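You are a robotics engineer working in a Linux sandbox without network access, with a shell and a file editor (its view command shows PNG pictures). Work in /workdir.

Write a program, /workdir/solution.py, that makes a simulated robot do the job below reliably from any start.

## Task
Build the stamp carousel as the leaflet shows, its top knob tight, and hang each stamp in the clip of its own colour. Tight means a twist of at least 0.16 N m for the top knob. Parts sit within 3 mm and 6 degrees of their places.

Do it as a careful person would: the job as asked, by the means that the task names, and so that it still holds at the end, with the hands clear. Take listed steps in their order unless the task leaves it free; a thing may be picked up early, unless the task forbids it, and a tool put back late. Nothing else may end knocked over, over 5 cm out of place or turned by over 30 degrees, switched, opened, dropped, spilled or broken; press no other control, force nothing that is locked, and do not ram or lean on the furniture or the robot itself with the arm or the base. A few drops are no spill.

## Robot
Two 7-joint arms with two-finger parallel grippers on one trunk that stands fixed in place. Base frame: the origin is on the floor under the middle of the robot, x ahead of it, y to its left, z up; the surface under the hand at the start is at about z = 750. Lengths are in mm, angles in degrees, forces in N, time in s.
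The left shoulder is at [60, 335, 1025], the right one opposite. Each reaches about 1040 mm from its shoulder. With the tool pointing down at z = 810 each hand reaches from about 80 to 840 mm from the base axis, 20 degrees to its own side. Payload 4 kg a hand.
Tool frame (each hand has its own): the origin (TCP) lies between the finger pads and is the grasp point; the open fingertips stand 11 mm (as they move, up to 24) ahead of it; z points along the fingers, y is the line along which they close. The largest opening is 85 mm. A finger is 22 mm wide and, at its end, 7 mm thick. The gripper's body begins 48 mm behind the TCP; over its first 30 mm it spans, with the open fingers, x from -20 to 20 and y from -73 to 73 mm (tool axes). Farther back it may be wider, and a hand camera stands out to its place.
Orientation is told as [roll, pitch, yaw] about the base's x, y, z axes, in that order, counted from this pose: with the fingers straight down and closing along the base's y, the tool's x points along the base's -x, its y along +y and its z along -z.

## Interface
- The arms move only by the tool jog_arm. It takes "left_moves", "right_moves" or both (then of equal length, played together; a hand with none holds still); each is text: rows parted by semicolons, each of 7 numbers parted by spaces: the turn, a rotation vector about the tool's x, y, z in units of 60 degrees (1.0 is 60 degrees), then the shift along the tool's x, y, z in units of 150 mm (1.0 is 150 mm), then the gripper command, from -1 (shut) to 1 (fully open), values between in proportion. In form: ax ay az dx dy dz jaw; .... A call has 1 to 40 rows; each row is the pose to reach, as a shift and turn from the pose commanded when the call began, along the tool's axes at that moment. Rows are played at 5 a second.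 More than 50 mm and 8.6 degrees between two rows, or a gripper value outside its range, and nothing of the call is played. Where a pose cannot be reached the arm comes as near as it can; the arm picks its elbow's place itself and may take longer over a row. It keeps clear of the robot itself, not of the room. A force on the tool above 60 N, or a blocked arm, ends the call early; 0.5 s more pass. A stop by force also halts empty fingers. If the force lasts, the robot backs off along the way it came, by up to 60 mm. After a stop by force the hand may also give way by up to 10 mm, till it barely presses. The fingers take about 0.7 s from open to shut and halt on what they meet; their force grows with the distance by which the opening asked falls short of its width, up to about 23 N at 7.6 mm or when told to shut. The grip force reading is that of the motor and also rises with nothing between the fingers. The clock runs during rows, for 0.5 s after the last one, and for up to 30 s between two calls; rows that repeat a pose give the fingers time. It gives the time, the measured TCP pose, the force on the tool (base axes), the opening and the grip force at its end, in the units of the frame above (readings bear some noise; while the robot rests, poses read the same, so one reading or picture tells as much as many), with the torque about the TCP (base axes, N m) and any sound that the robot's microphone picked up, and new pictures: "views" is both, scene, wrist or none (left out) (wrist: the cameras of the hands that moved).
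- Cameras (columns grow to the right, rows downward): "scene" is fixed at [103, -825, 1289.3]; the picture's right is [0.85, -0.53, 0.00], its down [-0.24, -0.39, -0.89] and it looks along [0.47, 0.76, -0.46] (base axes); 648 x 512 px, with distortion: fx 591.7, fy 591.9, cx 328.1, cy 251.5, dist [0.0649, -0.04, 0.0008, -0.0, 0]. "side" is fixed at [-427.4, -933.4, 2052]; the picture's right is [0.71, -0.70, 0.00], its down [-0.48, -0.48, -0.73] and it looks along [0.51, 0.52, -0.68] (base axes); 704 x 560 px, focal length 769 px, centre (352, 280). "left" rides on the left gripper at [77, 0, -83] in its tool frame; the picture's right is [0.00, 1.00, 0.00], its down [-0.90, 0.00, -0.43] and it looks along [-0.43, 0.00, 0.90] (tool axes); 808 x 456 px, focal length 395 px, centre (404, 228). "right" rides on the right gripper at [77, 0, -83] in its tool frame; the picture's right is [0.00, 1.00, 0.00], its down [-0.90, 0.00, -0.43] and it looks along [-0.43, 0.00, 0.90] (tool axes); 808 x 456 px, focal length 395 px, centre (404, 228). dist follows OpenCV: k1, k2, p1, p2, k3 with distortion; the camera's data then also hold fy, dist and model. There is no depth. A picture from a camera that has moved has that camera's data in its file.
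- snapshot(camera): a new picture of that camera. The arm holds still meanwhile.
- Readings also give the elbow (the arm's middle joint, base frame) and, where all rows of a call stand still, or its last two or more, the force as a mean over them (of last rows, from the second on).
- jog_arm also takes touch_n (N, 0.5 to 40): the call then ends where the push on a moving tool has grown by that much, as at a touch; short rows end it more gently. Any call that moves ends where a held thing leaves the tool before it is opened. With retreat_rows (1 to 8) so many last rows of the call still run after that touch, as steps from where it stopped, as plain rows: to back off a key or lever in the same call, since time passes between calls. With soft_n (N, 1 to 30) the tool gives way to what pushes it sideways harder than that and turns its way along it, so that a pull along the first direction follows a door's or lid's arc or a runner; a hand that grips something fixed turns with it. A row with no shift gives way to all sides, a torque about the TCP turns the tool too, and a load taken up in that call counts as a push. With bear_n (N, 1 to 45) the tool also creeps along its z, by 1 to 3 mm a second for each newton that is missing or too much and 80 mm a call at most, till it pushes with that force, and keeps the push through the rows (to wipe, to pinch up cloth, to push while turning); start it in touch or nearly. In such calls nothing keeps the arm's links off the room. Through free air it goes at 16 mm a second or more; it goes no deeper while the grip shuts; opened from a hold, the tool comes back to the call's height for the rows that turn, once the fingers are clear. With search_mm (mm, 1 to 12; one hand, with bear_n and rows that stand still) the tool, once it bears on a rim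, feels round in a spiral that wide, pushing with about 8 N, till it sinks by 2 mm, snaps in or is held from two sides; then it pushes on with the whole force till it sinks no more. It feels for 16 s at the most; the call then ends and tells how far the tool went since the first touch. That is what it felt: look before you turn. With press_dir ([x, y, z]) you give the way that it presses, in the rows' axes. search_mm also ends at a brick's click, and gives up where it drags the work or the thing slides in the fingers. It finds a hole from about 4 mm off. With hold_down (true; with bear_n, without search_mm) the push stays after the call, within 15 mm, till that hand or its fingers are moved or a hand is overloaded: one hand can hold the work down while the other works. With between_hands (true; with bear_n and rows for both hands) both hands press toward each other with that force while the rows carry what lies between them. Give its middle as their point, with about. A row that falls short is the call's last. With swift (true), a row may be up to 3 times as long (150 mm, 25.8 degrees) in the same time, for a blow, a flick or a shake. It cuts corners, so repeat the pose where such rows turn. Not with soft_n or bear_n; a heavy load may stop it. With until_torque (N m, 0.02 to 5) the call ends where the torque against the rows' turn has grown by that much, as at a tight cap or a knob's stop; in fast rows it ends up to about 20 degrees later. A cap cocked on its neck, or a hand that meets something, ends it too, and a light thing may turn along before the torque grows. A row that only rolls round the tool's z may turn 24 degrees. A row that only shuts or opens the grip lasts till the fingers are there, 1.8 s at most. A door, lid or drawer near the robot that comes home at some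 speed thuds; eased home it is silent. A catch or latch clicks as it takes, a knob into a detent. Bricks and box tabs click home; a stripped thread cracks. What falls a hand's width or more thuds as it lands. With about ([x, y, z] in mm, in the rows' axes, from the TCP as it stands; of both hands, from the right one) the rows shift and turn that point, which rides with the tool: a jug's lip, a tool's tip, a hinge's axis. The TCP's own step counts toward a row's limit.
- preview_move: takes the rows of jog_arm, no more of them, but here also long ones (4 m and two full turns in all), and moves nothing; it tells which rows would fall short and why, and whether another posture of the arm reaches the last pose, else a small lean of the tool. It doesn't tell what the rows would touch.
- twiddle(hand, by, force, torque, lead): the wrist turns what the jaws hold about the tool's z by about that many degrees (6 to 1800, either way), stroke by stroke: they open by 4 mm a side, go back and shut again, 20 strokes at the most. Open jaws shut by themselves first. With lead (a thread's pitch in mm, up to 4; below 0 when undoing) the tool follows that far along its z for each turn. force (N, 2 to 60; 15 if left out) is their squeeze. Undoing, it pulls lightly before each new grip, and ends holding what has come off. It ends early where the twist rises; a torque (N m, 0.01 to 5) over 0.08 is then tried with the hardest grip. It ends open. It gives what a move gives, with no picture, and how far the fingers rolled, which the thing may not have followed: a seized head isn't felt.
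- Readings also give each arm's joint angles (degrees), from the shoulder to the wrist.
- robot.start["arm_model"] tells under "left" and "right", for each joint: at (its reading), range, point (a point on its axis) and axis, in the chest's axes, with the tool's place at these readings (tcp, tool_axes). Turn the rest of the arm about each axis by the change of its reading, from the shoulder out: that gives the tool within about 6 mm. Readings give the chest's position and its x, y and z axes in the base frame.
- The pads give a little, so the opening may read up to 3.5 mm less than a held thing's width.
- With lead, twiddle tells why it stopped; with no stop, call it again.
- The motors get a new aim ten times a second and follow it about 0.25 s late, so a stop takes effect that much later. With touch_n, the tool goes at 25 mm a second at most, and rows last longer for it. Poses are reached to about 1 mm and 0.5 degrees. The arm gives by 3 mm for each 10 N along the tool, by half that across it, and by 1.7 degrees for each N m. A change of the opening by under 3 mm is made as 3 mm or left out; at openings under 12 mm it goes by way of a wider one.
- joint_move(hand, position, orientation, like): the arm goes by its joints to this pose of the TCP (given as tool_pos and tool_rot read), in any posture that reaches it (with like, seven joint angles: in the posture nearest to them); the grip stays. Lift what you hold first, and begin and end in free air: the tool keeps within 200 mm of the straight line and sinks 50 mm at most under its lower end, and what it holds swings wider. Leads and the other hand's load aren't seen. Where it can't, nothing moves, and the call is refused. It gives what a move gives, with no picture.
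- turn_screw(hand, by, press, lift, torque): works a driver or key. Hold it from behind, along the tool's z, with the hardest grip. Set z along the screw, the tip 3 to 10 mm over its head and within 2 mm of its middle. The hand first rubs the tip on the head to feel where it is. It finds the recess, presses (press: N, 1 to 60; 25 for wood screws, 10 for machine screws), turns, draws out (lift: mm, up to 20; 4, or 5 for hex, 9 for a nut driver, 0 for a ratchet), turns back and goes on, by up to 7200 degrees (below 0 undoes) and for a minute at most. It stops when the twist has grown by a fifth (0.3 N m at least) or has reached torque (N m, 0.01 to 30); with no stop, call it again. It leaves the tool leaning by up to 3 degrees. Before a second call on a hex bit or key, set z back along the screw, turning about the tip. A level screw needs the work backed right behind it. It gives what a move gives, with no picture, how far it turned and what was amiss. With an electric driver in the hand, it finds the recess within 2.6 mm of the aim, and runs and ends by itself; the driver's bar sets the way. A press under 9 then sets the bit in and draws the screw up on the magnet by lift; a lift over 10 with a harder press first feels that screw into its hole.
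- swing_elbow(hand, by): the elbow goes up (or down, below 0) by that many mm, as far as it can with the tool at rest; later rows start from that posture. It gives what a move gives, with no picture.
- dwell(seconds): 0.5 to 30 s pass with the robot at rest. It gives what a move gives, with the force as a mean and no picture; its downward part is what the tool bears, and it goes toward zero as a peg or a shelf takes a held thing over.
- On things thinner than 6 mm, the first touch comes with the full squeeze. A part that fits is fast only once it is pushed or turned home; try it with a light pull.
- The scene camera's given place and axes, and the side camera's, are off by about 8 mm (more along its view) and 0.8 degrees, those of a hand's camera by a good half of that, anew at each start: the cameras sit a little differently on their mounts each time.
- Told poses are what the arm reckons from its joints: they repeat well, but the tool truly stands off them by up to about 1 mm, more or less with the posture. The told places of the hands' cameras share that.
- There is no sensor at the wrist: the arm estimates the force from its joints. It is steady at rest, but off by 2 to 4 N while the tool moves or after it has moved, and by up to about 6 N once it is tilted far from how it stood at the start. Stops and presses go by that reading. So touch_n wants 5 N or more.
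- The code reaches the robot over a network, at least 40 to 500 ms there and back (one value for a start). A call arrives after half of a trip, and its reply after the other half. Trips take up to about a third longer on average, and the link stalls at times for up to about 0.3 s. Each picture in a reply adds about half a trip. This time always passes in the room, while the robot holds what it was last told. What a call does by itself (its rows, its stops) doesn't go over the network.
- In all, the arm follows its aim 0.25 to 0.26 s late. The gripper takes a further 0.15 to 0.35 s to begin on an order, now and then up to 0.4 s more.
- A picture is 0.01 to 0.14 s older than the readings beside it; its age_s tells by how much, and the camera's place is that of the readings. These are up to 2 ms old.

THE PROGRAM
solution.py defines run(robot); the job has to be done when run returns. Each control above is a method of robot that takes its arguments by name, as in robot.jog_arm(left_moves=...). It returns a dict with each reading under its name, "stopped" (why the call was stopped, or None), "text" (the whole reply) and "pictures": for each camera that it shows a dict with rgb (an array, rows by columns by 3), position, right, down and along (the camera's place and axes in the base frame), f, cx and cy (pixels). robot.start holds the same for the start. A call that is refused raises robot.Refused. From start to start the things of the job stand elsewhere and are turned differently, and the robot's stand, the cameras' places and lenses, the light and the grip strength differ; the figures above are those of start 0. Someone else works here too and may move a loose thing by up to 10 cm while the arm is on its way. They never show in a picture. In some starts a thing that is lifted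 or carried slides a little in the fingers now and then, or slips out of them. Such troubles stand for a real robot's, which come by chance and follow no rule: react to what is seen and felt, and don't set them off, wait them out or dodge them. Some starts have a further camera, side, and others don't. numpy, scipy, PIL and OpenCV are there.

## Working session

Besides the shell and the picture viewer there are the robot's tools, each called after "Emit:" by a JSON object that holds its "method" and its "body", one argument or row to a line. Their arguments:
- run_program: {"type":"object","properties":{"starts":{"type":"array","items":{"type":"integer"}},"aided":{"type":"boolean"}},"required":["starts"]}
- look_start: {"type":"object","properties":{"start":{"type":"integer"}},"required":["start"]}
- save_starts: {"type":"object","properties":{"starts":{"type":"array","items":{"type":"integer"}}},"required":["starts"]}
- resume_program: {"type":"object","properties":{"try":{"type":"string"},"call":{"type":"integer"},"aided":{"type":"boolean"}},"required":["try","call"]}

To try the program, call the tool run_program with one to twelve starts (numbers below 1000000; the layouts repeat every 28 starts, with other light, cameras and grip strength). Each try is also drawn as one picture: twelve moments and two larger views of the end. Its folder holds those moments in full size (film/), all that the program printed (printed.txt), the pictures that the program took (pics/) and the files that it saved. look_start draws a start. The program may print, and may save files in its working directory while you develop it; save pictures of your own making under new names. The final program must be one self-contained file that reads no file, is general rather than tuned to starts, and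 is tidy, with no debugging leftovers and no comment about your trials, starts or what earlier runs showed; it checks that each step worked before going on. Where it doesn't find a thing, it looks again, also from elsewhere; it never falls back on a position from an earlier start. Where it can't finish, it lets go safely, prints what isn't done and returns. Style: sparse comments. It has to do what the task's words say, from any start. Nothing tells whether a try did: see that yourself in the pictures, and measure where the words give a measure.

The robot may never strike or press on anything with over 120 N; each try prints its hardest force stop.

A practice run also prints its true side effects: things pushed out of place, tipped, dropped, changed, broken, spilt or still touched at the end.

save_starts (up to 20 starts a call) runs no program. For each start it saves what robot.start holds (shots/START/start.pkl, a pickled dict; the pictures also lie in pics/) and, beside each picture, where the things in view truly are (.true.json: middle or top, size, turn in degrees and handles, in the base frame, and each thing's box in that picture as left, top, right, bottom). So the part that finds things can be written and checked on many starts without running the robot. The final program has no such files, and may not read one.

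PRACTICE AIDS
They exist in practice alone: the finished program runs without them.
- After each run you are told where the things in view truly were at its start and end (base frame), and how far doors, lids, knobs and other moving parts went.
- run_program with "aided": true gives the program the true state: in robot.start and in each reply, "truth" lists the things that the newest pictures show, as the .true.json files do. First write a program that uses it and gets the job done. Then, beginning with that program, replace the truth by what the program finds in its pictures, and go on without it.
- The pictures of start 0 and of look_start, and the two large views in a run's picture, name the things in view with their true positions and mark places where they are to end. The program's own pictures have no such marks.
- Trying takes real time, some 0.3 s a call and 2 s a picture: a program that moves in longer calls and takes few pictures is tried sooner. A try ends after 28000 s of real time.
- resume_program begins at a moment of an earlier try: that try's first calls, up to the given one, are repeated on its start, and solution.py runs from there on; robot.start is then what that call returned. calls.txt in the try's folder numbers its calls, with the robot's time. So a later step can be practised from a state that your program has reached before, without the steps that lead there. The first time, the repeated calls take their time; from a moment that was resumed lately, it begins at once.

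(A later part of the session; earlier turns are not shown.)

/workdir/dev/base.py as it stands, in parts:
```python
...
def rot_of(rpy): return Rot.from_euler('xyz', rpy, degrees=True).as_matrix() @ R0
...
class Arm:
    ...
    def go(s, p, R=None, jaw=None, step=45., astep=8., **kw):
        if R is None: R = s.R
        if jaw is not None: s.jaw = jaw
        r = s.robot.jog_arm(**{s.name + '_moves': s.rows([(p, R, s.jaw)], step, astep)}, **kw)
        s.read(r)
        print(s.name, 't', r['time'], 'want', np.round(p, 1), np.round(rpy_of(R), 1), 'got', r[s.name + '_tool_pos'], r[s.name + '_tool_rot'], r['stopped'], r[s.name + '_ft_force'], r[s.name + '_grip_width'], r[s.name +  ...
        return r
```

View /workdir/tmp/a.png

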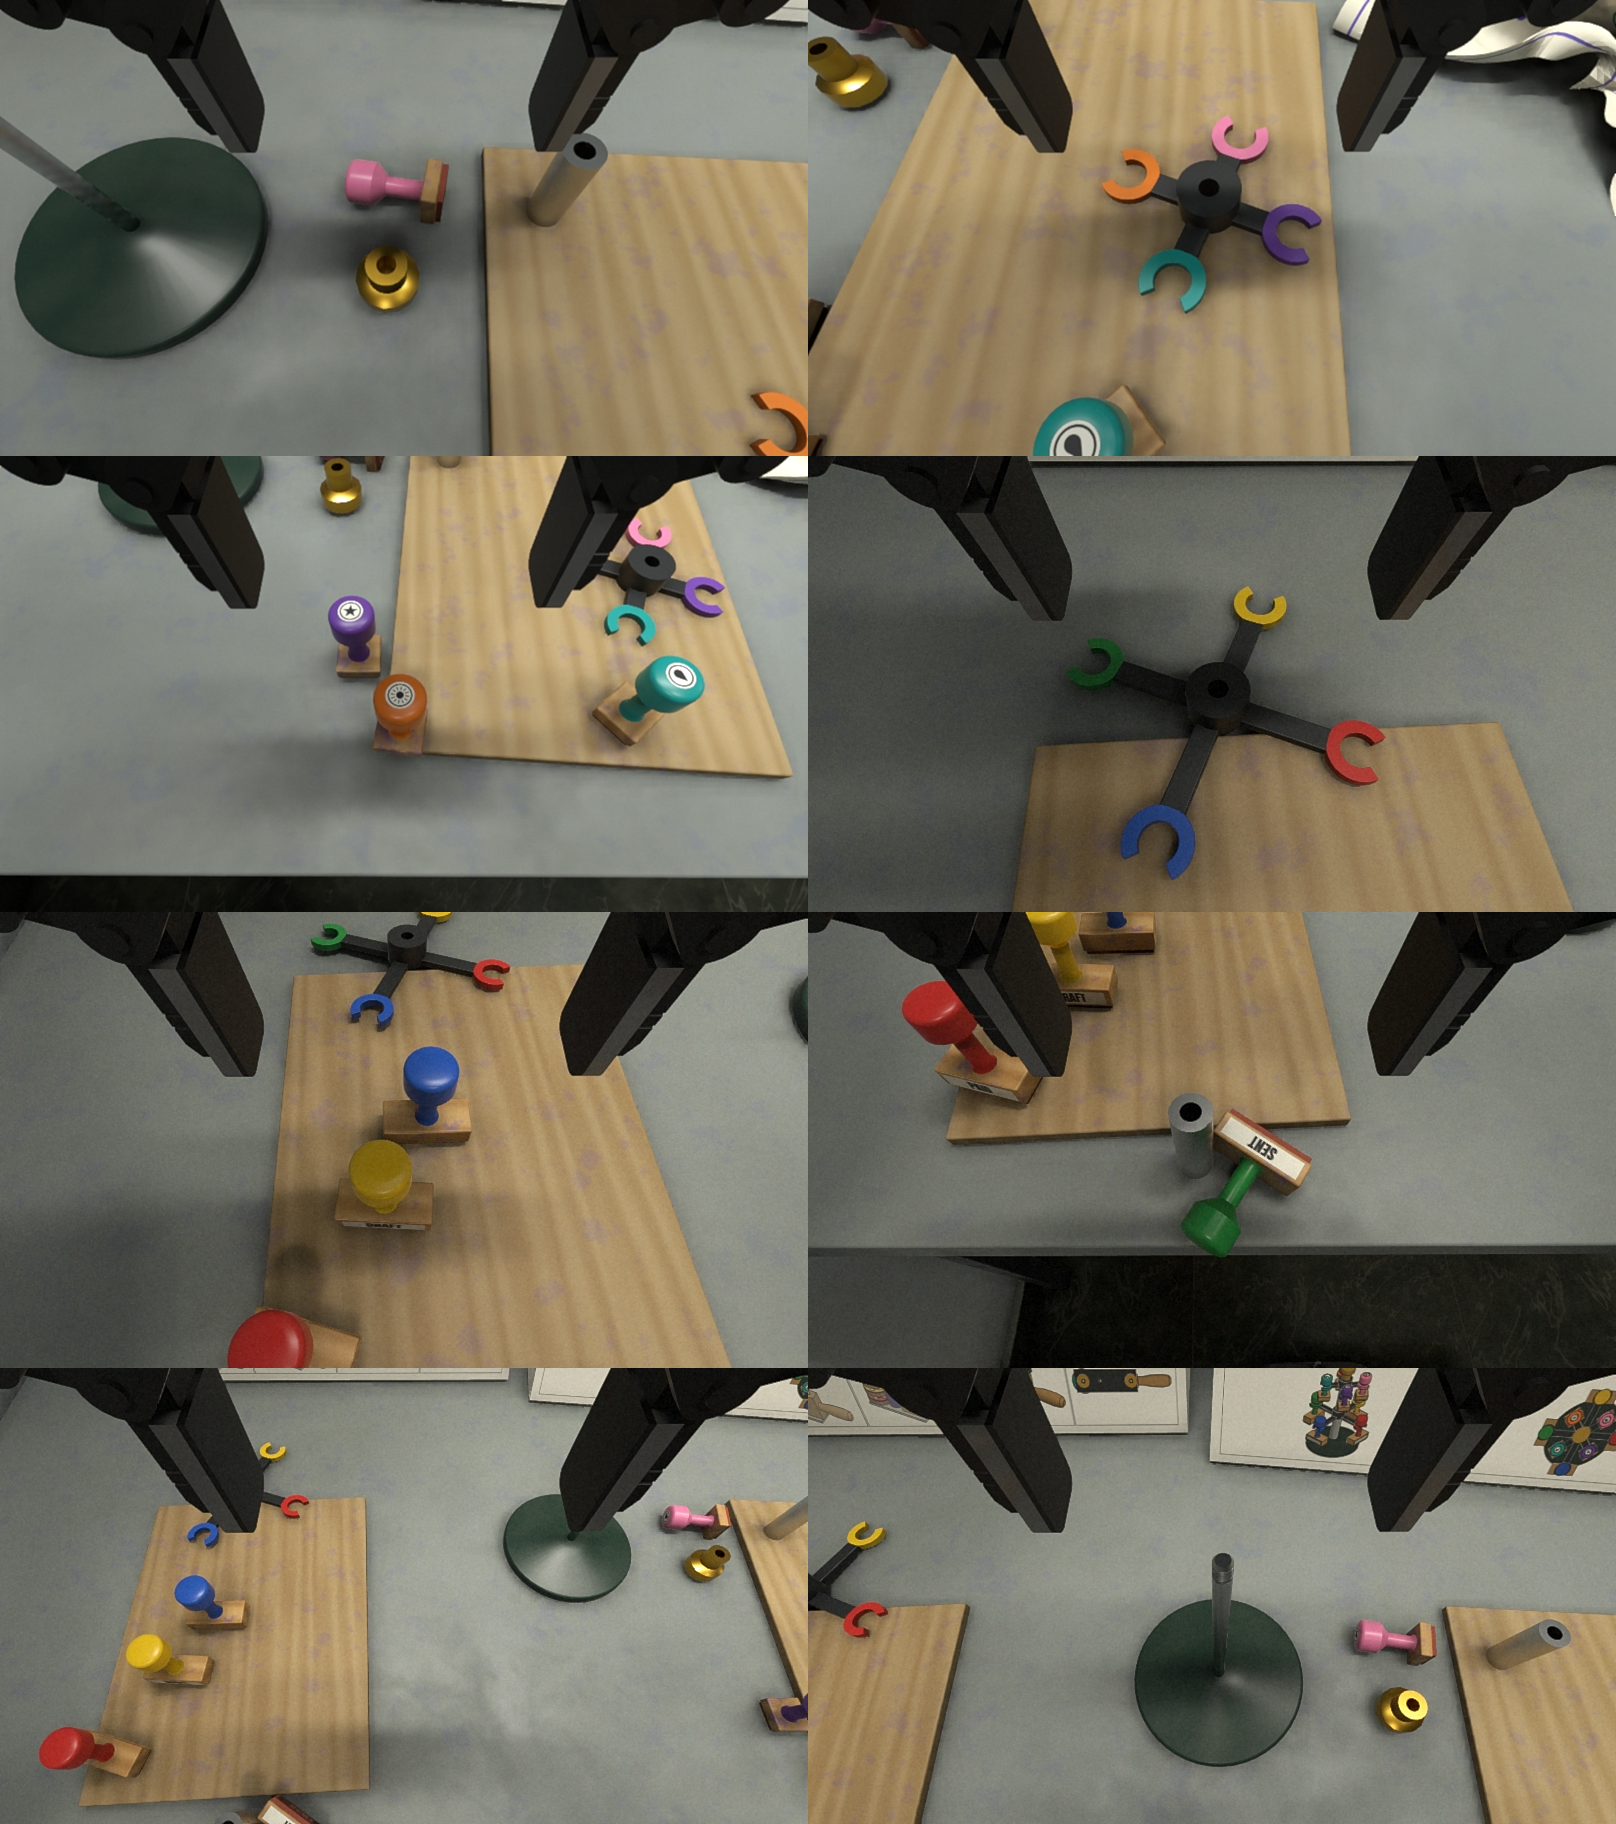

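```bash
cd /workdir; python3 -c "
import cv2,scipy,numpy; print(cv2.__version__,scipy.__version__,numpy.__version__, hasattr(cv2,'SIFT_create'), hasattr(cv2,'createLineSegmentDetector'))
import pickle,numpy as np,sys
sys.path.insert(0,'dev')
from base import *
for s in range(0,28,3):
    d=pickle.load(open(f'shots/{s}/start.pkl','rb'))
    for h in ('left','right'):
        c=d['pictures'][h]; R=rot_of(d[h+'_tool_rot']); p=np.array(d[h+'_tool_pos'])
        print(s,h,np.round(R.T@(c['position']-p),2),np.round(R.T@c['along'],4),np.round(R.T@c['right'],4),c['f'],c['rgb'].shape,[k for k in c if k not in ('position','right','down','along','f','cx','cy','age_s','rgb')])
"; which gcc cc clang g++; python3 -c "import matplotlib" ; python3 -c "import numba"
cat dev/base.py > solution.py; cat >> solution.py <<'EOF'
LOG=[]
def run(robot):
    L, R = Arm(robot, 'left'), Arm(robot, 'right')
    def shot(A, p, rpy, jaw=None, tag=''):
        A.go(p, rot_of(rpy), jaw=jaw)
        r = robot.snapshot(camera=A.name)
        LOG.append((tag, A.name, {k: v for k, v in r.items()}, A.r))
    for yaw in (0, -60, -120, -180):
        print(robot.preview_move(right_moves='0 0 %f 0 0 0 1' % (yaw / 60))['text'])
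    print(robot.preview_move(right_moves='0 0 2 0 0 0 1')['text'])
    n = np.array([-0.81, 0.085, 0.59]); a = np.array([0.105, 0.995, 0]); up = np.cross(a, n); up *= np.sign(up[2])
    c = np.array([868, -266, 883.])
    Rl = rot_of([0, -30, -6])
    for u, v in ((-100, -100), (100, -100), (-150, -15), (-150, 70), (0, -15), (50, 70)):
        cam = c + a * u + up * v + n * 150
        shot(R, cam - Rl @ np.array([77, 0, -83.]), [0, -30, -6], tag='leaf')
    R.go([600, -250, 1000], rot_of([0, 0, 0]))
    for yaw in (0, -60, -120, -180, -240):
        shot(R, [520, -270, 960], [0, 0, yaw], tag='cal')
    for yaw in (-180, -90):
        shot(R, [487, -371, 810], [0, 0, yaw], tag='wheel')
    R.go([487, -371, 880], rot_of([0, 0, -90]))
    shot(R, [600, -200, 850], [0, 0, -90], tag='knob')
    shot(R, [630, -200, 850], [0, 0, 0], tag='knob')
    for j in (1, 0.5, 0, -0.4, -0.7, -1):
        shot(R, [450, -80, 900], [0, 0, 0], jaw=j, tag='jaw')
    pickle.dump(LOG, open('log.pkl', 'wb'))
EOF
```

```text
4.12.0 1.16.1 2.3.5 True True
0 left [ 76.26   0.62 -82.23] [-4.309e-01  4.000e-04  9.024e-01] [1.6e-03 1.0e+00 4.0e-04] 394.8 (456, 808, 3) []
0 right [ 76.56   0.2  -82.83] [-4.308e-01 -4.000e-04  9.025e-01] [5.e-04 1.e+00 8.e-04] 394.8 (456, 808, 3) []
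3 left [ 76.8    0.43 -82.6 ] [-4.289e-01  1.000e-04  9.033e-01] [-5.e-04  1.e+00 -3.e-04] 394.8 (456, 808, 3) []
3 right [ 76.8    0.18 -82.8 ] [-4.301e-01 -2.000e-04  9.028e-01] [-8.e-04  1.e+00 -3.e-04] 394.8 (456, 808, 3) []
6 left [ 77.04  -0.17 -82.37] [-0.4293  0.0012  0.9033] [ 1.0e-04  1.0e+00 -1.3e-03] 394.8 (456, 808, 3) []
6 right [ 7.75e+01 -6.00e-02 -8.28e+01] [-4.300e-01  7.000e-04  9.029e-01] [-1.e-04  1.e+00 -9.e-04] 394.8 (456, 808, 3) []
9 left [ 77.3    0.73 -82.2 ] [-4.298e-01  1.000e-04  9.029e-01] [-7.e-04  1.e+00 -5.e-04] 394.8 (456, 808, 3) []
9 right [ 76.96   0.4  -83.03] [-4.295e-01  2.000e-04  9.031e-01] [-4.e-04  1.e+00 -5.e-04] 394.8 (456, 808, 3) []
12 left [ 76.81  -0.27 -82.67] [-0.4295 -0.0011  0.9031] [-5.e-04  1.e+00  9.e-04] 394.8 (456, 808, 3) []
12 right [ 77.1   -0.17 -82.8 ] [-0.4302 -0.0013  0.9027] [-7.e-04  1.e+00  1.e-03] 394.8 (456, 808, 3) []
15 left [ 76.5   0.3 -82.3] [-0.4302  0.0024  0.9028] [ 0.0017  1.     -0.0019] 394.8 (456, 808, 3) []
15 right [ 76.7   0.1 -82.8] [-0.4312  0.0023  0.9023] [ 0.0017  1.     -0.0018] 394.8 (456, 808, 3) []
18 left [ 76.5   0.  -81.8] [-4.317e-01 -4.000e-04  9.020e-01] [0.0016 1.     0.0013] 394.8 (456, 808, 3) []
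18 right [ 76.36  -0.26 -82.83] [-4.307e-01 -4.000e-04  9.025e-01] [0.0016 1.     0.0011] 394.8 (456, 808, 3) []
21 left [ 77.5  -0.3 -82. ] [-0.4289  0.001   0.9034] [ 5.e-04  1.e+00 -9.e-04] 394.8 (456, 808, 3) []
21 right [ 77.3    0.09 -82.4 ] [-4.291e-01  9.000e-04  9.033e-01] [-6.0e-04  1.0e+00 -1.3e-03] 394.8 (456, 808, 3) []
24 left [ 77.26  -0.31 -82.13] [-4.296e-01  1.000e-04  9.030e-01] [-1.3e-03  1.0e+00 -8.0e-04] 394.8 (456, 808, 3) []
24 right [ 77.26  -0.2  -82.83] [-4.299e-01 -4.000e-04  9.029e-01] [-9.e-04  1.e+00  0.e+00] 394.8 (456, 808, 3) []
27 left [ 76.96  -0.27 -82.33] [-4.295e-01  4.000e-04  9.031e-01] [ 0.001  1.    -0.   ] 394.8 (456, 808, 3) []
27 right [ 77.    -0.27 -82.8 ] [-0.43    0.001   0.9029] [ 1.e-03  1.e+00 -6.e-04] 394.8 (456, 808, 3) []which: no gcc in (/usr/local/sbin:/usr/local/bin:/usr/sbin:/usr/bin:/sbin:/bin)
which: no cc in (/usr/local/sbin:/usr/local/bin:/usr/sbin:/usr/bin:/sbin:/bin)
which: no clang in (/usr/local/sbin:/usr/local/bin:/usr/sbin:/usr/bin:/sbin:/bin)
which: no g++ in (/usr/local/sbin:/usr/local/bin:/usr/sbin:/usr/bin:/sbin:/bin)
Traceback (most recent call last):
  File "<string>", line 1, in <module>
    import matplotlib
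ModuleNotFoundError: No module named 'matplotlib'
Traceback (most recent call last):
  File "<string>", line 1, in <module>
    import numba
ModuleNotFoundError: No module named 'numba'
```

Emit:
{"method": "run_program", "body": {
  "starts": [0],
  "aided": true
}}

```text
start 0: the program ran to its end; ended at 48 s after 49 calls; force stops 0; side effects: none; picture: runs/004_start0/film.png
truly, at the start (base frame, mm): carousel foot middle [591.0, -53.0, 834.0], turned -104.0 degrees; spindle sleeve middle [358.0, 211.0, 776.0], turned -99.0 degrees; large clip wheel middle [656.0, 271.0, 765.0], turned -111.0 degrees; red handled stamp middle [403.0, 318.0, 788.0], turned -106.0 degrees; yellow handled stamp middle [466.0, 284.0, 788.0], turned -93.0 degrees; green handled stamp middle [339.0, 191.0, 763.0], turned 57.0 degrees; blue handled stamp middle [513.0, 262.0, 788.0], turned 92.0 degrees; spindle sleeve middle [602.0, -256.0, 784.0], turned 86.0 degrees; small clip wheel middle [487.0, -371.0, 766.0], turned -22.0 degrees; pink handled stamp middle [615.0, -180.0, 762.0], turned 169.0 degrees; orange handled stamp middle [383.0, -220.0, 783.0], turned 172.0 degrees; teal handled stamp middle [393.0, -339.0, 783.0], turned 130.0 degrees; purple handled stamp middle [431.0, -196.0, 775.0], turned -89.0 degrees; top knob middle [566.0, -176.0, 765.0], turned -19.0 degrees; large stamp board middle [508.0, 241.0, 754.0], turned -87.0 degrees; small stamp board middle [503.0, -324.0, 754.0], turned -94.0 degrees
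truly, at the end (base frame, mm): carousel foot middle [591.0, -53.0, 834.0], turned -104.0 degrees; spindle sleeve middle [358.0, 211.0, 776.0], turned -99.0 degrees; large clip wheel middle [656.0, 271.0, 765.0], turned -111.0 degrees; red handled stamp middle [403.0, 318.0, 788.0], turned -106.0 degrees; yellow handled stamp middle [466.0, 284.0, 788.0], turned -93.0 degrees; green handled stamp middle [339.0, 191.0, 763.0], turned 57.0 degrees; blue handled stamp middle [513.0, 262.0, 788.0], turned 92.0 degrees; spindle sleeve middle [602.0, -256.0, 784.0], turned 86.0 degrees; small clip wheel middle [487.0, -371.0, 766.0], turned -22.0 degrees; pink handled stamp middle [615.0, -180.0, 762.0], turned 169.0 degrees; orange handled stamp middle [383.0, -220.0, 783.0], turned 172.0 degrees; teal handled stamp middle [393.0, -339.0, 783.0], turned 130.0 degrees; purple handled stamp middle [431.0, -196.0, 775.0], turned -89.0 degrees; top knob middle [566.0, -176.0, 765.0], turned -19.0 degrees; small stamp board middle [503.0, -324.0, 754.0], turned -94.0 degrees; large stamp board middle [508.0, 241.0, 754.0], turned -87.0 degrees
 18.9, 66.8, 155.8]
right t 19.0 want [ 520 -270  960] [  0.   0. -60.] got [519.8, -271.3, 960.3] [-0.2, 0.1, -60.0] None [-1.0, 0.4, 0.2] 85.1 [-7.5, 27.4, -21.9, 89.4, 10.8, 65.6, 103.2]
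right t 21.4 want [ 520 -270  960] [   0.    0. -120.] got [519.8, -269.6, 959.5] [0.1, 0.1, -120.3] None [-1.1, 0.1, 0.2] 85.1 [1.9, 25.7, -8.0, 90.1, 3.8, 64.3, 48.9]
right t 23.7 want [ 520 -270  960] [   0.    0. -180.] got [520.3, -270.4, 960.3] [-0.2, 0.0, -180.0] None [-0.9, -0.3, -0.1] 85.1 [10.8, 25.3, 5.4, 90.3, -2.8, 64.5, -4.6]
right t 26.0 want [ 520 -270  960] [  0.   0. 120.] got [520.0, -269.2, 959.8] [-0.2, -0.1, 120.2] None [-1.6, -0.1, -1.1] 85.1 [21.3, 25.8, 20.8, 90.9, -10.0, 65.0, -58.0]
right t 28.4 want [ 487 -371  810] [   0.    0. -180.] got [487.1, -371.8, 810.4] [0.3, -0.2, -180.0] None [-1.3, 0.8, 0.6] 85.1 [-3.0, 34.7, 3.7, 108.2, -3.0, 37.4, 8.4]
right t 31.5 want [ 487 -371  810] [  0.   0. -90.] got [486.9, -370.8, 810.7] [0.0, 0.1, -89.9] None [-0.8, 0.7, 0.3] 85.1 [-20.7, 37.0, -21.9, 107.7, 20.7, 39.2, 76.7]
right t 32.6 want [ 487 -371  880] [  0.   0. -90.] got [486.4, -371.4, 879.5] [0.2, 0.1, -90.2] None [-0.1, -0.1, -0.2] 85.1 [-23.7, 30.1, -25.7, 103.8, 16.4, 49.6, 80.2]
right t 35.0 want [ 600 -200  850] [  0.   0. -90.] got [599.3, -200.5, 850.2] [-0.1, 0.2, -89.9] None [-1.1, -0.1, -0.7] 85.1 [1.0, 46.0, -22.7, 78.4, 18.7, 59.3, 63.2]
right t 38.8 want [ 630 -200  850] [0. 0. 0.] got [630.6, -199.3, 850.0] [-0.3, 0.0, -0.1] None [-1.7, -0.6, 0.4] 85.1 [-6.8, 54.8, -42.9, 70.1, 36.9, 68.7, 143.2]
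right t 40.5 want [450 -80 900] [0. 0. 0.] got [449.3, -80.4, 899.7] [-0.4, -0.3, -0.1] None [0.0, -0.1, -1.7] 85.1 [3.8, 38.0, -46.9, 94.9, 31.5, 61.1, 119.5]
right t 41.9 want [450 -80 900] [0. 0. 0.] got [450.1, -79.8, 900.0] [0.4, 0.4, 0.3] None [-0.7, 0.7, -0.7] 64.0 [2.8, 38.4, -47.6, 94.6, 30.9, 61.1, 120.7]
right t 43.3 want [450 -80 900] [0. 0. 0.] got [450.0, -79.7, 899.9] [0.1, 0.0, -0.2] None [-0.9, 0.8, -0.1] 42.0 [3.2, 38.2, -47.2, 94.8, 31.2, 60.9, 119.9]
right t 44.7 want [450 -80 900] [0. 0. 0.] got [450.0, -79.7, 900.0] [0.1, 0.0, -0.2] None [-0.9, 0.8, -0.1] 25.3 [3.2, 38.1, -47.2, 94.8, 31.2, 60.9, 119.9]
right t 46.1 want [450 -80 900] [0. 0. 0.] got [450.4, -80.6, 899.9] [0.1, 0.0, 0.3] None [-1.0, 0.6, -0.7] 13.1 [3.1, 38.2, -47.4, 94.8, 31.3, 61.0, 120.4]
right t 47.5 want [450 -80 900] [0. 0. 0.] got [449.6, -79.7, 900.2] [-0.3, 0.2, 0.3] None [-0.6, -0.3, -0.8] 0.0 [3.5, 38.3, -47.2, 94.4, 31.2, 61.7, 120.2]
```

```bash
cd /workdir; ls runs/004_start0; head -12 runs/004_start0/printed.txt | cut -c1-600; python3 -c "
import cv2,numpy as np,pickle
L=pickle.load(open('runs/004_start0/log.pkl','rb'))
print(L[0][2].keys(), L[0][2]['text'])
ims=[cv2.rotate(r['pictures'][h]['rgb'],cv2.ROTATE_180)[...,::-1] for t,h,r,_ in L]
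cv2.imwrite('tmp/a.png',np.vstack([np.hstack(ims[0:2]),np.hstack(ims[2:4]),np.hstack(ims[4:6])]))
"
```

```text
calls.txt
film
film.png
log.pkl
pics
printed.txt
solution.py
every row is in reach
every row is in reach
right hand would fall short: row 1 (row 1: joint 6, 7 at its end (1 is at the shoulder); short by 1.0 mm and 42.0 degrees; another posture of the arm reaches the last pose)
right hand would fall short: row 1 (row 1: joint 6, 7 at its end (1 is at the shoulder); short by 1.0 mm and 102.0 degrees; another posture of the arm reaches the last pose)
every row is in reach
right t 3.2 want [ 784.9 -357.9  856.6] [ -0. -30.  -6.] got [784.8, -358.6, 856.2] [0.1, -29.6, -6.0] None [-2.0, -1.1, -0.2] 85.1 [-14.4, 51.4, -25.4, 75.6, 42.7, 31.6, 144.9]
right t 4.9 want [ 805.9 -158.9  856.6] [ -0. -30.  -6.] got [805.6, -158.9, 856.0] [-0.1, -30.2, -6.1] None [0.3, -0.8, 0.1] 85.1 [8.9, 56.2, -19.7, 62.8, 44.1, 41.3, 129.2]
right t 6.8 want [ 829.5 -412.9  925.9] [ -0. -30.  -6.] got [830.1, -412.1, 926.1] [0.2, -30.1, -6.0] None [-0.5, -0.2, -0.2] 85.1 [-19.7, 54.0, -32.9, 58.2, 37.3, 45.6, 159.9]
right t 8.1 want [ 879.4 -418.1  995.2] [ -0. -30.  -6.] got [878.7, -418.2, 996.4] [0.1, -30.1, -6.1] None [-2.0, 0.9, 3.1] 85.7 [-13.8, 60.3, -34.9, 29.7, 34.7, 64.7, 170.3]
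right t 9.7 want [ 845.3 -263.6  925.9] [ -0. -30.  -6.] got [845.7, -263.9, 924.5] [-0.3, -29.8, -5.8] None [-0.6, -0.9, -0.8] 85.1 [-3.0, 55.8, -27.8, 52.1, 39.7, 50.4, 147.3]
right t 11.6 want [ 900.4 -219.1  995.2] [ -0. -30.  -6.] got [899.2, -219.7, 994.9] [0.0, -30.3, -5.9] None [-0.1, -0.1, -1.1] 85.1 [10.3, 71.2, -28.7, 1.0, 37.0, 78.8, 163.8]
right t 14.8 want [ 600 -250 1000] [0. 0. 0.] got [601.8, -248.5, 1000.5] [-0.1, 0.1, 0.0] None [-1.6, 0.3, 2.3] 85.1 [-8.3, 38.9, -34.2, 65.3, 21.0, 81.6, 157.3]
dict_keys(['stopped', 'text', 'taken', 'truth', 'pictures']) taken
```

View /workdir/tmp/a.png

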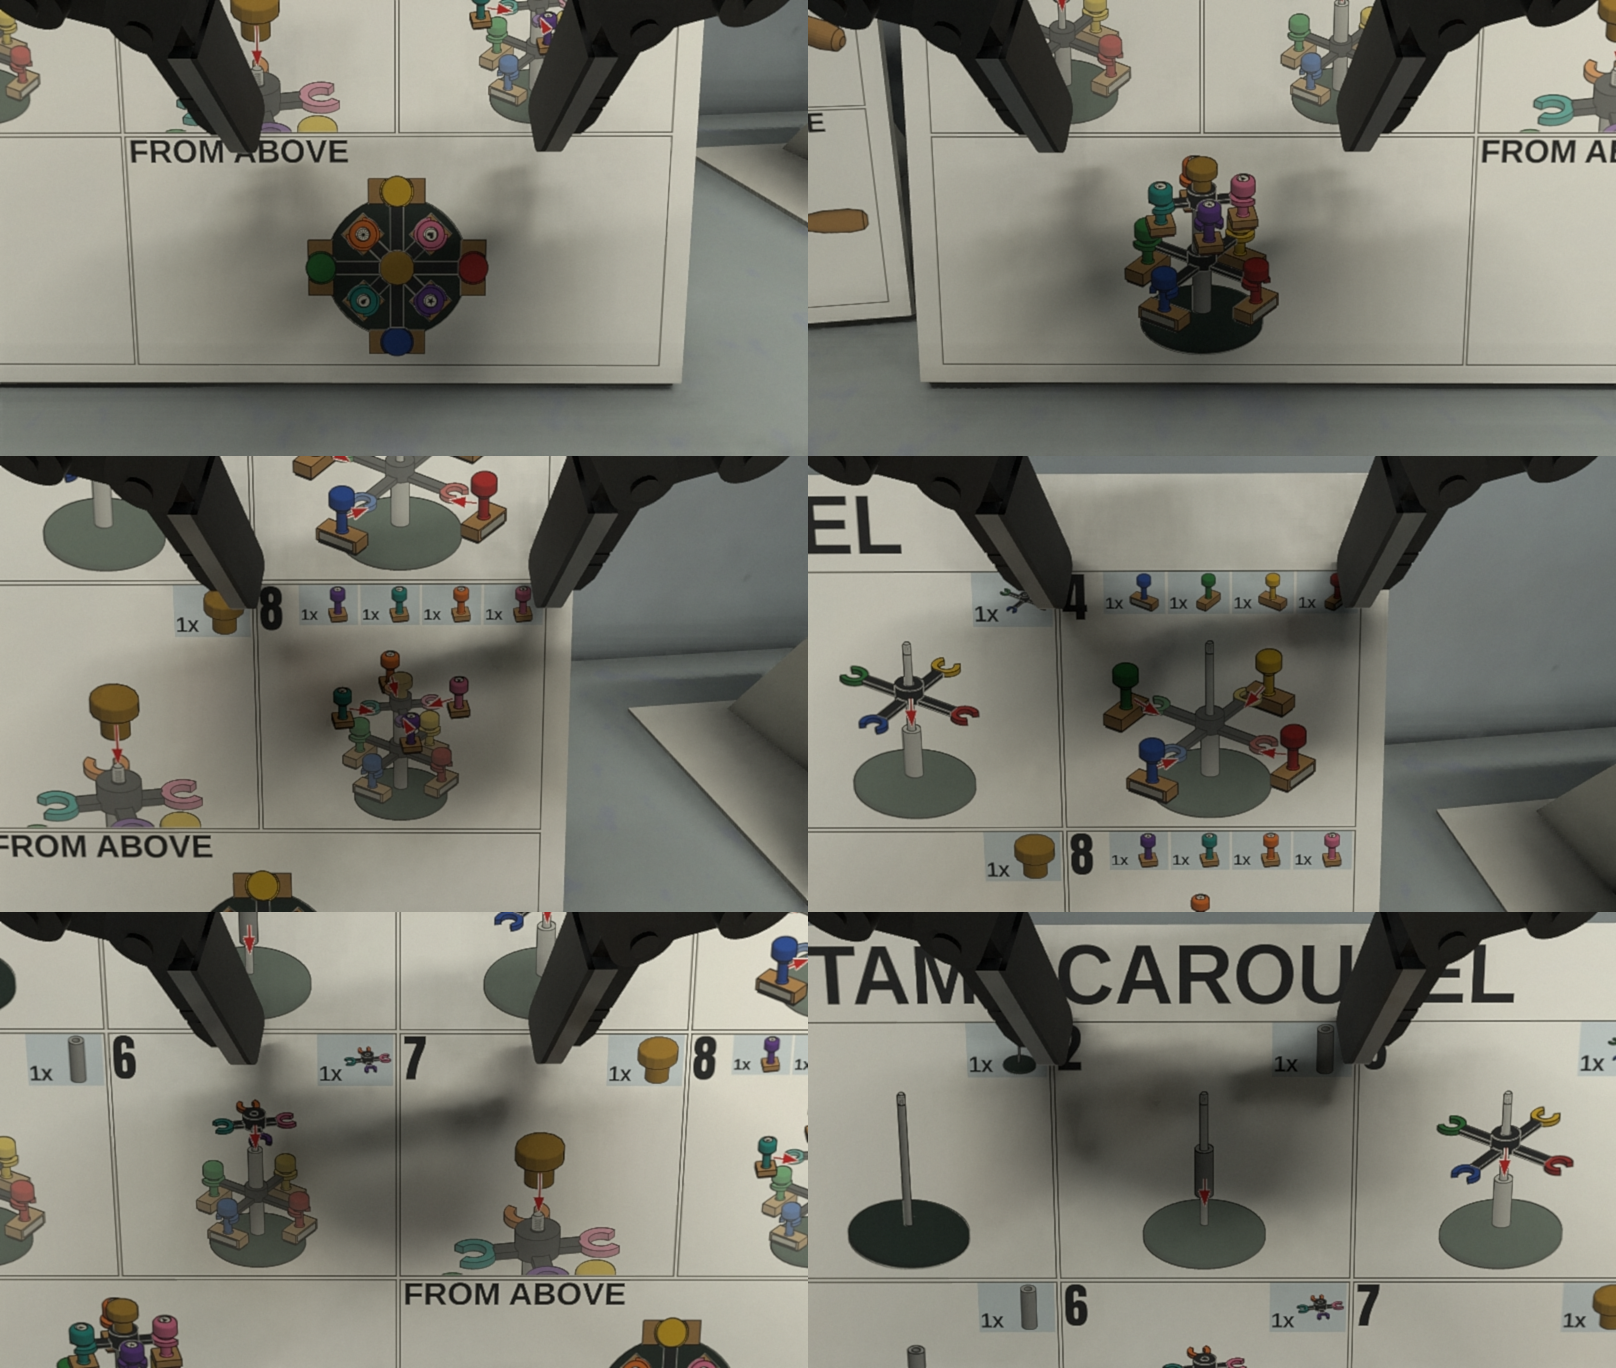

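```bash
cd /workdir; python3 -c "
import cv2,numpy as np,pickle
L=pickle.load(open('runs/004_start0/log.pkl','rb'))
ims=[cv2.rotate(r['pictures'][h]['rgb'],cv2.ROTATE_180)[...,::-1] for t,h,r,_ in L]
g=lambda im:(255*(im/255.)**0.6).astype(np.uint8)
a=cv2.resize(g(ims[0][160:370,295:505]),None,fx=4,fy=4,interpolation=cv2.INTER_CUBIC)
b=cv2.resize(g(ims[1][150:360,290:500]),None,fx=4,fy=4,interpolation=cv2.INTER_CUBIC)
cv2.imwrite('tmp/a.png',np.hstack([a,b]))
cv2.imwrite('tmp/b.png',np.vstack([np.hstack(ims[11:13]),np.hstack(ims[13:15]),np.hstack([ims[18],ims[20]])]))
"
```

```text
(no output)
```

View /workdir/tmp/a.png

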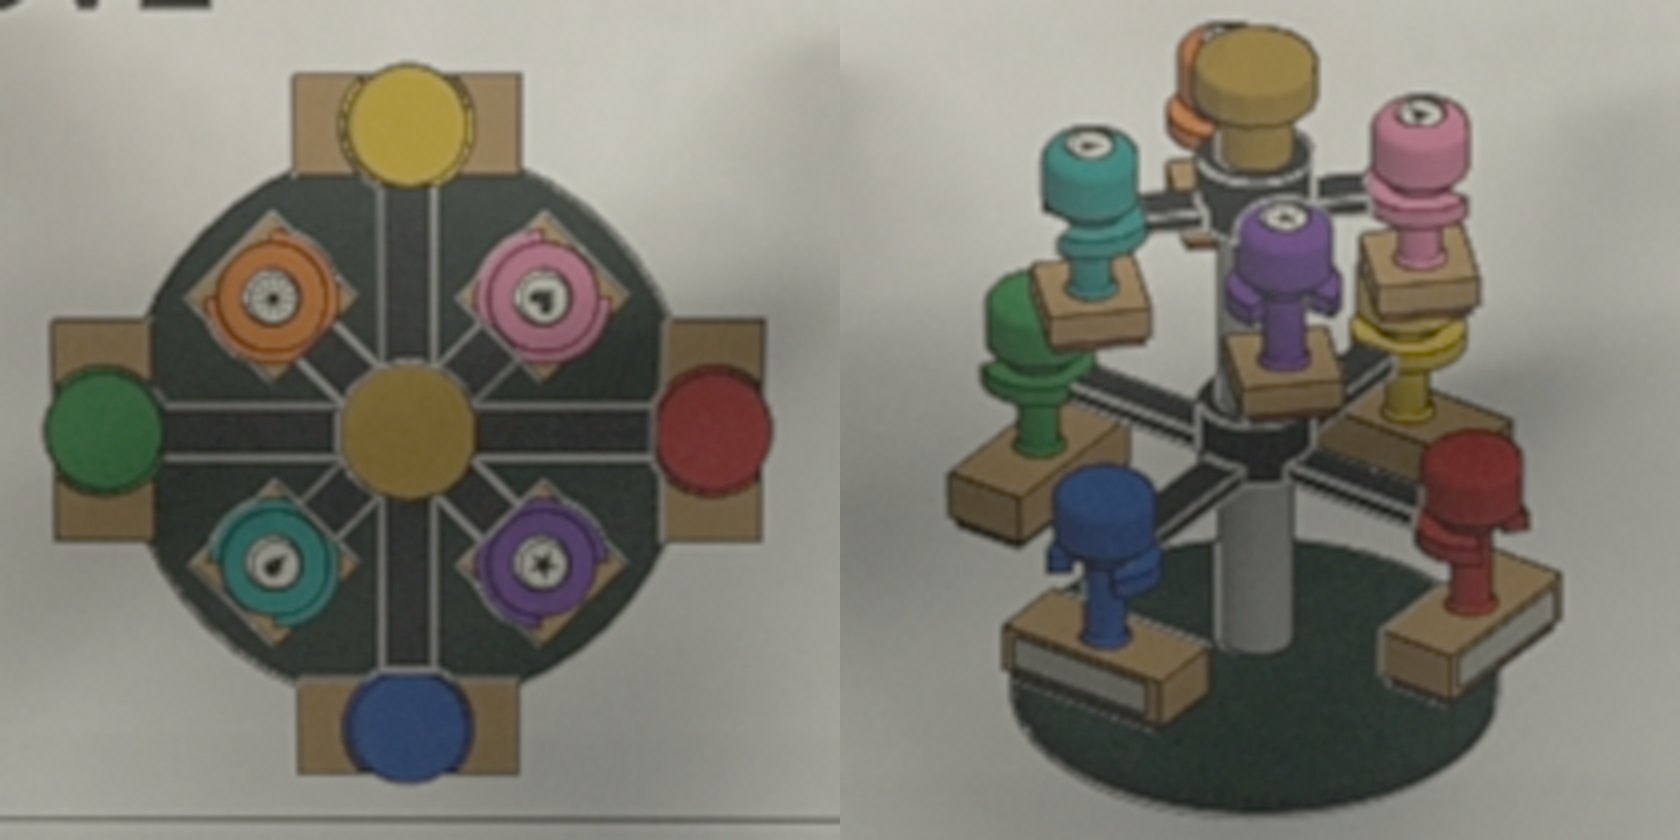

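View /workdir/tmp/b.png

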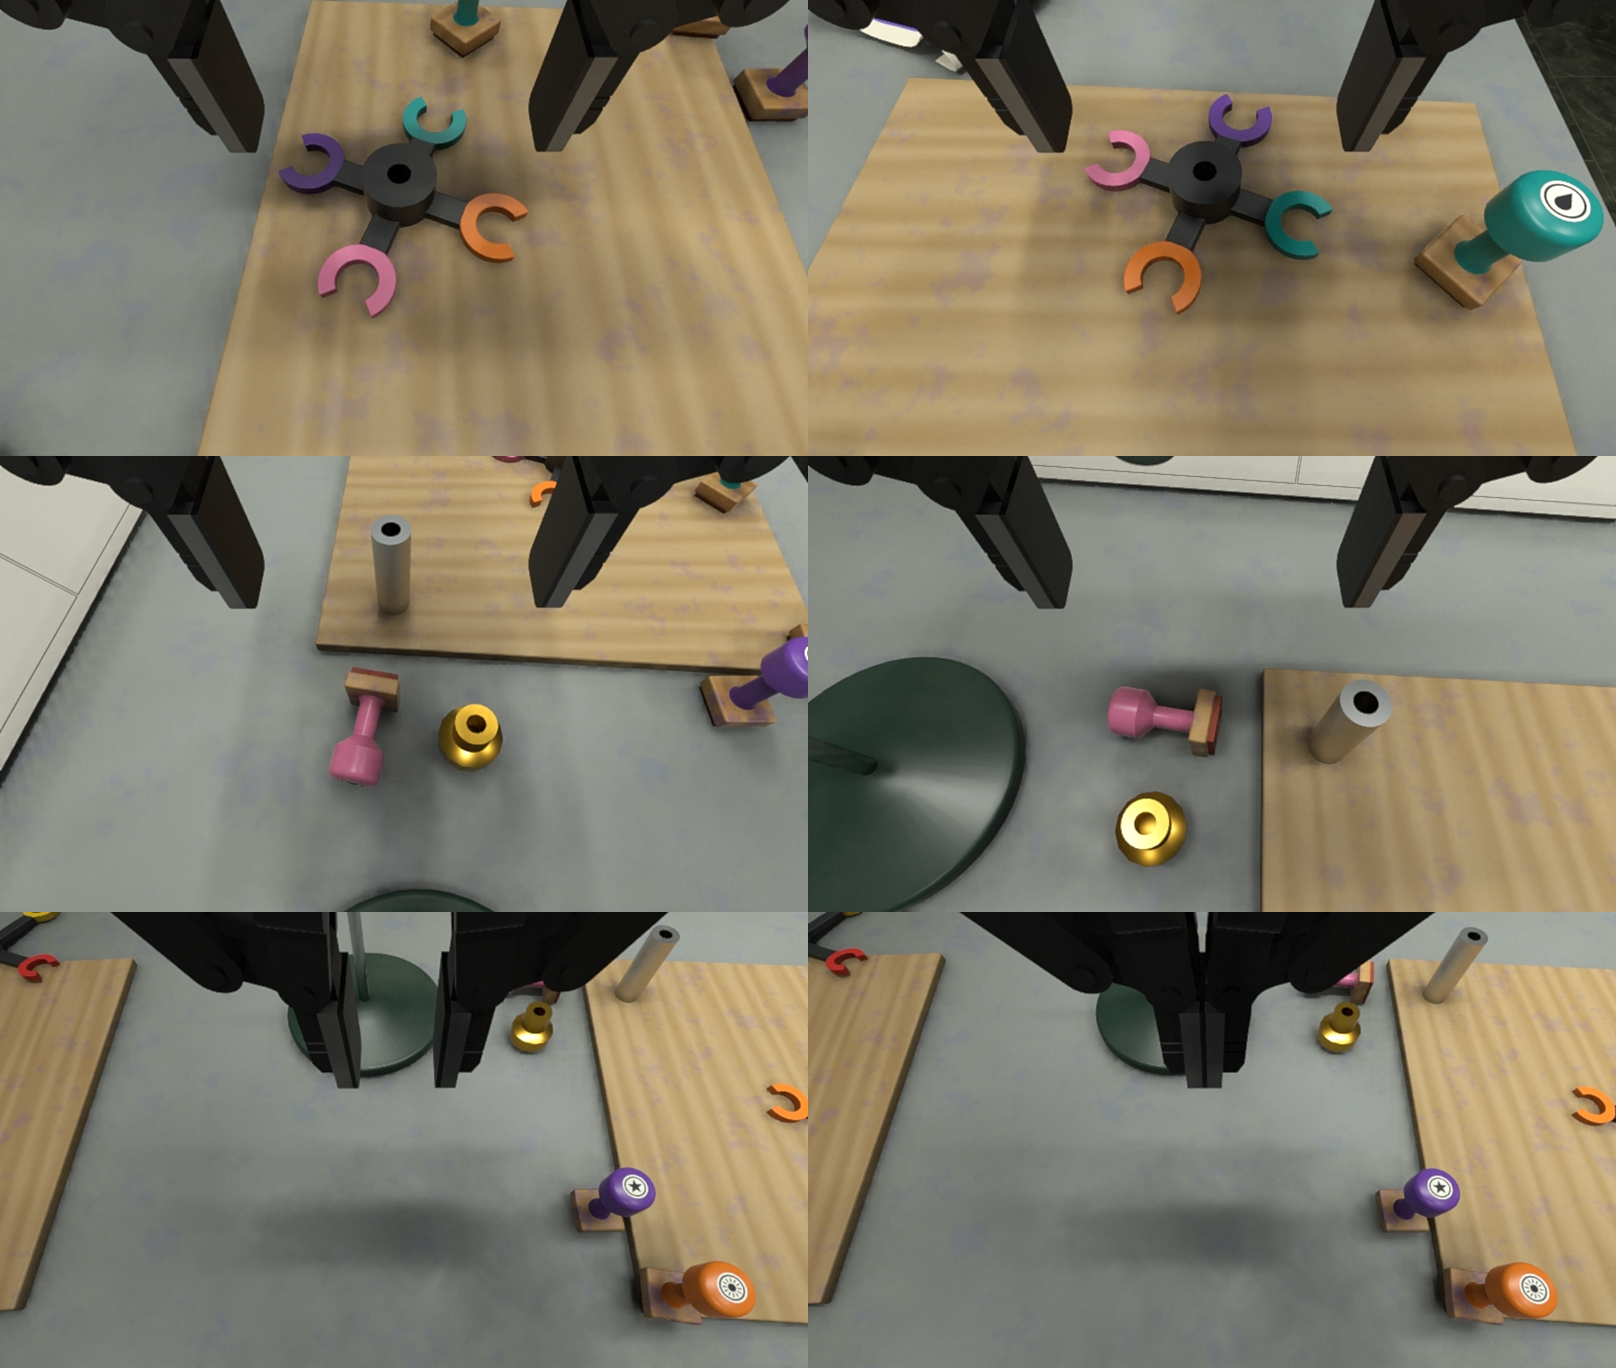

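```bash
cd /workdir; cat > dev/ba0.py <<'EOF'
import sys,pickle,time; sys.path.insert(0,'dev')
from base import *
from scipy.optimize import least_squares
L=pickle.load(open('runs/004_start0/log.pkl','rb'))
V=[(t,r['pictures'][h],a) for t,h,r,a in L if t in('cal','wheel','knob')]
def cam(c): 
    M=np.array([c['right'],c['down'],c['along']]).T; u,s,vt=np.linalg.svd(M); return np.array(c['position']),u@vt
for t,c,a in V:
    p,M=cam(c); R=rot_of(a['right_tool_rot'])
    print(t,np.round(R.T@(p-a['right_tool_pos']),2),np.round(Rot.from_matrix(R.T@M).as_euler('xyz',degrees=True),2))
sift=cv2.SIFT_create(3000,contrastThreshold=0.01)
F=[]
t0=time.time()
for t,c,a in V:
    g=cv2.cvtColor(c['rgb'],cv2.COLOR_RGB2GRAY)
    m=np.full(g.shape,255,np.uint8); m[295:,:290]=0; m[295:,530:]=0
    k,d=sift.detectAndCompute(g,m); F.append((np.array([x.pt for x in k]),d)); print(len(k),end=' ')
M=[]
bf=cv2.BFMatcher()
for i in range(len(V)):
  for j in range(i):
    ms=[m for m,n in bf.knnMatch(F[i][1],F[j][1],k=2) if m.distance<0.7*n.distance]
    if ms: M.append((i,j,F[i][0][[m.queryIdx for m in ms]],F[j][0][[m.trainIdx for m in ms]])); print((i,j,len(ms)),end='')
print(time.time()-t0)
def tri(x):
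    out=[];Z=[]
    C=[]
    for k,(t,c,a) in enumerate(V):
        p,Mx=cam(c); p=p+Mx@x[:3]; Mx=Mx@Rot.from_rotvec(np.radians(x[3:6])).as_matrix()
        if len(x)>10: p=p+x[10+6*k:13+6*k]; Mx=Mx@Rot.from_rotvec(np.radians(x[13+6*k:16+6*k])).as_matrix()
        C.append((p,Mx))
    for i,j,a,b in M:
        def ray(k,u):
            n=(u-[404+x[7],228+x[8]])/(394.8+x[6]); n=n*(1+x[9]*(n**2).sum(1,keepdims=True))
            d=np.c_[n,np.ones(len(u))]@C[k][1].T; return d/np.linalg.norm(d,axis=1,keepdims=True)
        d1,d2=ray(i,a),ray(j,b); B=C[j][0]-C[i][0]; n=np.cross(d1,d2); nn=np.linalg.norm(n,axis=1)
        gap=(n@B)/nn; s=np.einsum('ij,ij->i',np.cross(B,d2),n)/nn**2
        out.append(gap/np.maximum(abs(s),100)*394.8); Z.append(C[i][0]+d1*s[:,None])
    return np.concatenate(out),np.concatenate(Z)
for free,per in (([0,1,3,4,5],0),(list(range(10)),0),([0,1,3,4,5],1),(list(range(10)),1)):
    n=10+per*6*len(V); idx=free+list(range(10,n))
    def full(y): x=np.zeros(n); x[idx]=y; return x
    def f(y):
        x=full(y); pr=[x[:3]/4*0.5,x[3:6]/0.5*0.5,x[6:9]/5*.5]
        if per: pr.append((x[10:].reshape(-1,6)/[.5,.5,.5,.05,.05,.05]).ravel()*.5)
        return np.r_[tri(x)[0],np.concatenate(pr)]
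    idx=sorted(set(idx+[2])); y=np.zeros(len(idx))
    for sc in (8,2,0.5): y=least_squares(f,y,loss='cauchy',f_scale=sc).x
    x=full(y); r,Z=tri(x); ok=abs(r)<1
    print(np.round(x[:10],3),'med',np.median(abs(r)),ok.mean())
    if per: print(np.round(x[10:].reshape(-1,6),2))
    h,e=np.histogram(Z[ok,2],np.arange(740,770,1.)); print(dict(zip(e.astype(int).tolist(),h.tolist())))
EOF
python3 dev/ba0.py
```

```text
cal [ 76.56   0.36 -82.93] [-2.550e+01 -5.000e-02  8.996e+01]
cal [ 76.88   0.6  -82.67] [-2.553e+01  7.000e-02  8.994e+01]
cal [ 77.48  -0.11 -82.57] [-2.553e+01  6.000e-02  8.994e+01]
cal [ 77.1   -0.69 -82.6 ] [-2.541e+01  1.000e-02  8.987e+01]
cal [ 77.    -0.63 -83.23] [-2.539e+01 -3.000e-02  8.990e+01]
wheel [ 7.651e+01 -7.000e-02 -8.257e+01] [-2.543e+01  3.000e-02  8.997e+01]
wheel [ 7.704e+01  3.000e-02 -8.247e+01] [-25.51   0.15  90.11]
knob [ 77.09   0.39 -82.63] [-25.57   0.09  89.92]
knob [ 76.7    0.33 -82.6 ] [-2.555e+01 -4.000e-02  8.997e+01]
938 1412 1141 1117 1063 469 603 430 344 (1, 0, 89)(2, 0, 47)(2, 1, 100)(3, 0, 64)(3, 1, 48)(3, 2, 93)(4, 0, 43)(4, 1, 29)(4, 2, 83)(4, 3, 97)(5, 0, 18)(5, 1, 13)(5, 2, 7)(5, 3, 10)(5, 4, 9)(6, 0, 19)(6, 1, 17)(6, 2, 31)(6, 3, 17)(6, 4, 13)(6, 5, 42)(7, 0, 15)(7, 1, 9)(7, 2, 9)(7, 3, 11)(7, 4, 10)(7, 5, 9)(7, 6, 8)(8, 0, 18)(8, 1, 17)(8, 2, 11)(8, 3, 4)(8, 4, 5)(8, 5, 8)(8, 6, 4)(8, 7, 13)0.6291468143463135
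[-2.424 -4.447 -1.394 -0.058  0.105  0.19   0.     0.     0.     0.   ] med 1.0902690250993738 0.4846153846153846
{740: 0, 741: 1, 742: 0, 743: 0, 744: 0, 745: 3, 746: 3, 747: 5, 748: 8, 749: 10, 750: 33, 751: 92, 752: 85, 753: 35, 754: 20, 755: 15, 756: 27, 757: 23, 758: 9, 759: 4, 760: 7, 761: 2, 762: 5, 763: 1, 764: 2, 765: 4, 766: 0, 767: 3, 768: 3}
[-2.495 -4.785 -1.716 -0.283  0.081  0.188  1.355 -0.267  1.3    0.006] med 1.0955594107760516 0.4855769230769231
{740: 0, 741: 1, 742: 0, 743: 0, 744: 0, 745: 3, 746: 4, 747: 4, 748: 9, 749: 10, 750: 43, 751: 86, 752: 82, 753: 39, 754: 21, 755: 17, 756: 32, 757: 16, 758: 7, 759: 3, 760: 7, 761: 1, 762: 3, 763: 2, 764: 2, 765: 3, 766: 0, 767: 3, 768: 8}
[-0.37  85.292  0.215 -0.    -0.    -0.     0.     0.     0.     0.   ] med 0.00032712572356718045 1.0
[[ 7.0000e-01 -9.0000e-02 -3.4000e-01 -0.0000e+00 -0.0000e+00 -0.0000e+00]
 [-3.7000e-01  2.0900e+00 -1.2000e-01 -0.0000e+00 -0.0000e+00  0.0000e+00]
 [ 8.5000e-01 -1.1000e-01  7.8000e-01  0.0000e+00 -0.0000e+00 -0.0000e+00]
 [-6.0000e-02  7.1000e-01  1.1000e-01  0.0000e+00  0.0000e+00 -0.0000e+00]
 [-2.0000e-01 -1.7000e-01  0.0000e+00 -0.0000e+00  0.0000e+00  0.0000e+00]
 [ 3.3300e+01  1.0156e+02  1.5002e+02 -0.0000e+00  0.0000e+00 -0.0000e+00]
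 [ 3.3890e+01  1.0183e+02  1.4972e+02  0.0000e+00  0.0000e+00 -0.0000e+00]
 [-7.9380e+01 -6.8350e+01  1.0996e+02  0.0000e+00 -0.0000e+00 -0.0000e+00]
 [-1.1073e+02 -7.0550e+01  1.1022e+02 -0.0000e+00  0.0000e+00  0.0000e+00]]
{740: 0, 741: 0, 742: 0, 743: 0, 744: 0, 745: 0, 746: 0, 747: 0, 748: 0, 749: 0, 750: 0, 751: 0, 752: 0, 753: 0, 754: 0, 755: 0, 756: 0, 757: 0, 758: 0, 759: 0, 760: 0, 761: 0, 762: 0, 763: 0, 764: 0, 765: 0, 766: 0, 767: 0, 768: 0}
[-0.37  85.292  0.215 -0.    -0.    -0.     0.     0.     0.    -2.153] med 0.0004724784489718725 1.0
[[ 7.0000e-01 -9.0000e-02 -3.4000e-01 -0.0000e+00 -0.0000e+00 -0.0000e+00]
 [-3.7000e-01  2.0900e+00 -1.2000e-01  0.0000e+00 -0.0000e+00 -0.0000e+00]
 [ 8.5000e-01 -1.1000e-01  7.8000e-01  0.0000e+00 -0.0000e+00 -0.0000e+00]
 [-6.0000e-02  7.1000e-01  1.1000e-01  0.0000e+00  0.0000e+00  0.0000e+00]
 [-2.0000e-01 -1.7000e-01  0.0000e+00 -0.0000e+00 -0.0000e+00 -0.0000e+00]
 [ 3.3300e+01  1.0156e+02  1.5002e+02  0.0000e+00  0.0000e+00 -0.0000e+00]
 [ 3.3890e+01  1.0183e+02  1.4972e+02  0.0000e+00 -0.0000e+00 -0.0000e+00]
 [-7.9380e+01 -6.8350e+01  1.0996e+02 -0.0000e+00  0.0000e+00 -0.0000e+00]
 [-1.1073e+02 -7.0550e+01  1.1022e+02 -0.0000e+00  0.0000e+00  0.0000e+00]]
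{740: 0, 741: 0, 742: 0, 743: 0, 744: 0, 745: 0, 746: 0, 747: 0, 748: 0, 749: 0, 750: 0, 751: 0, 752: 0, 753: 0, 754: 0, 755: 0, 756: 0, 757: 0, 758: 0, 759: 0, 760: 0, 761: 0, 762: 0, 763: 0, 764: 0, 765: 0, 766: 0, 767: 0, 768: 0}
```

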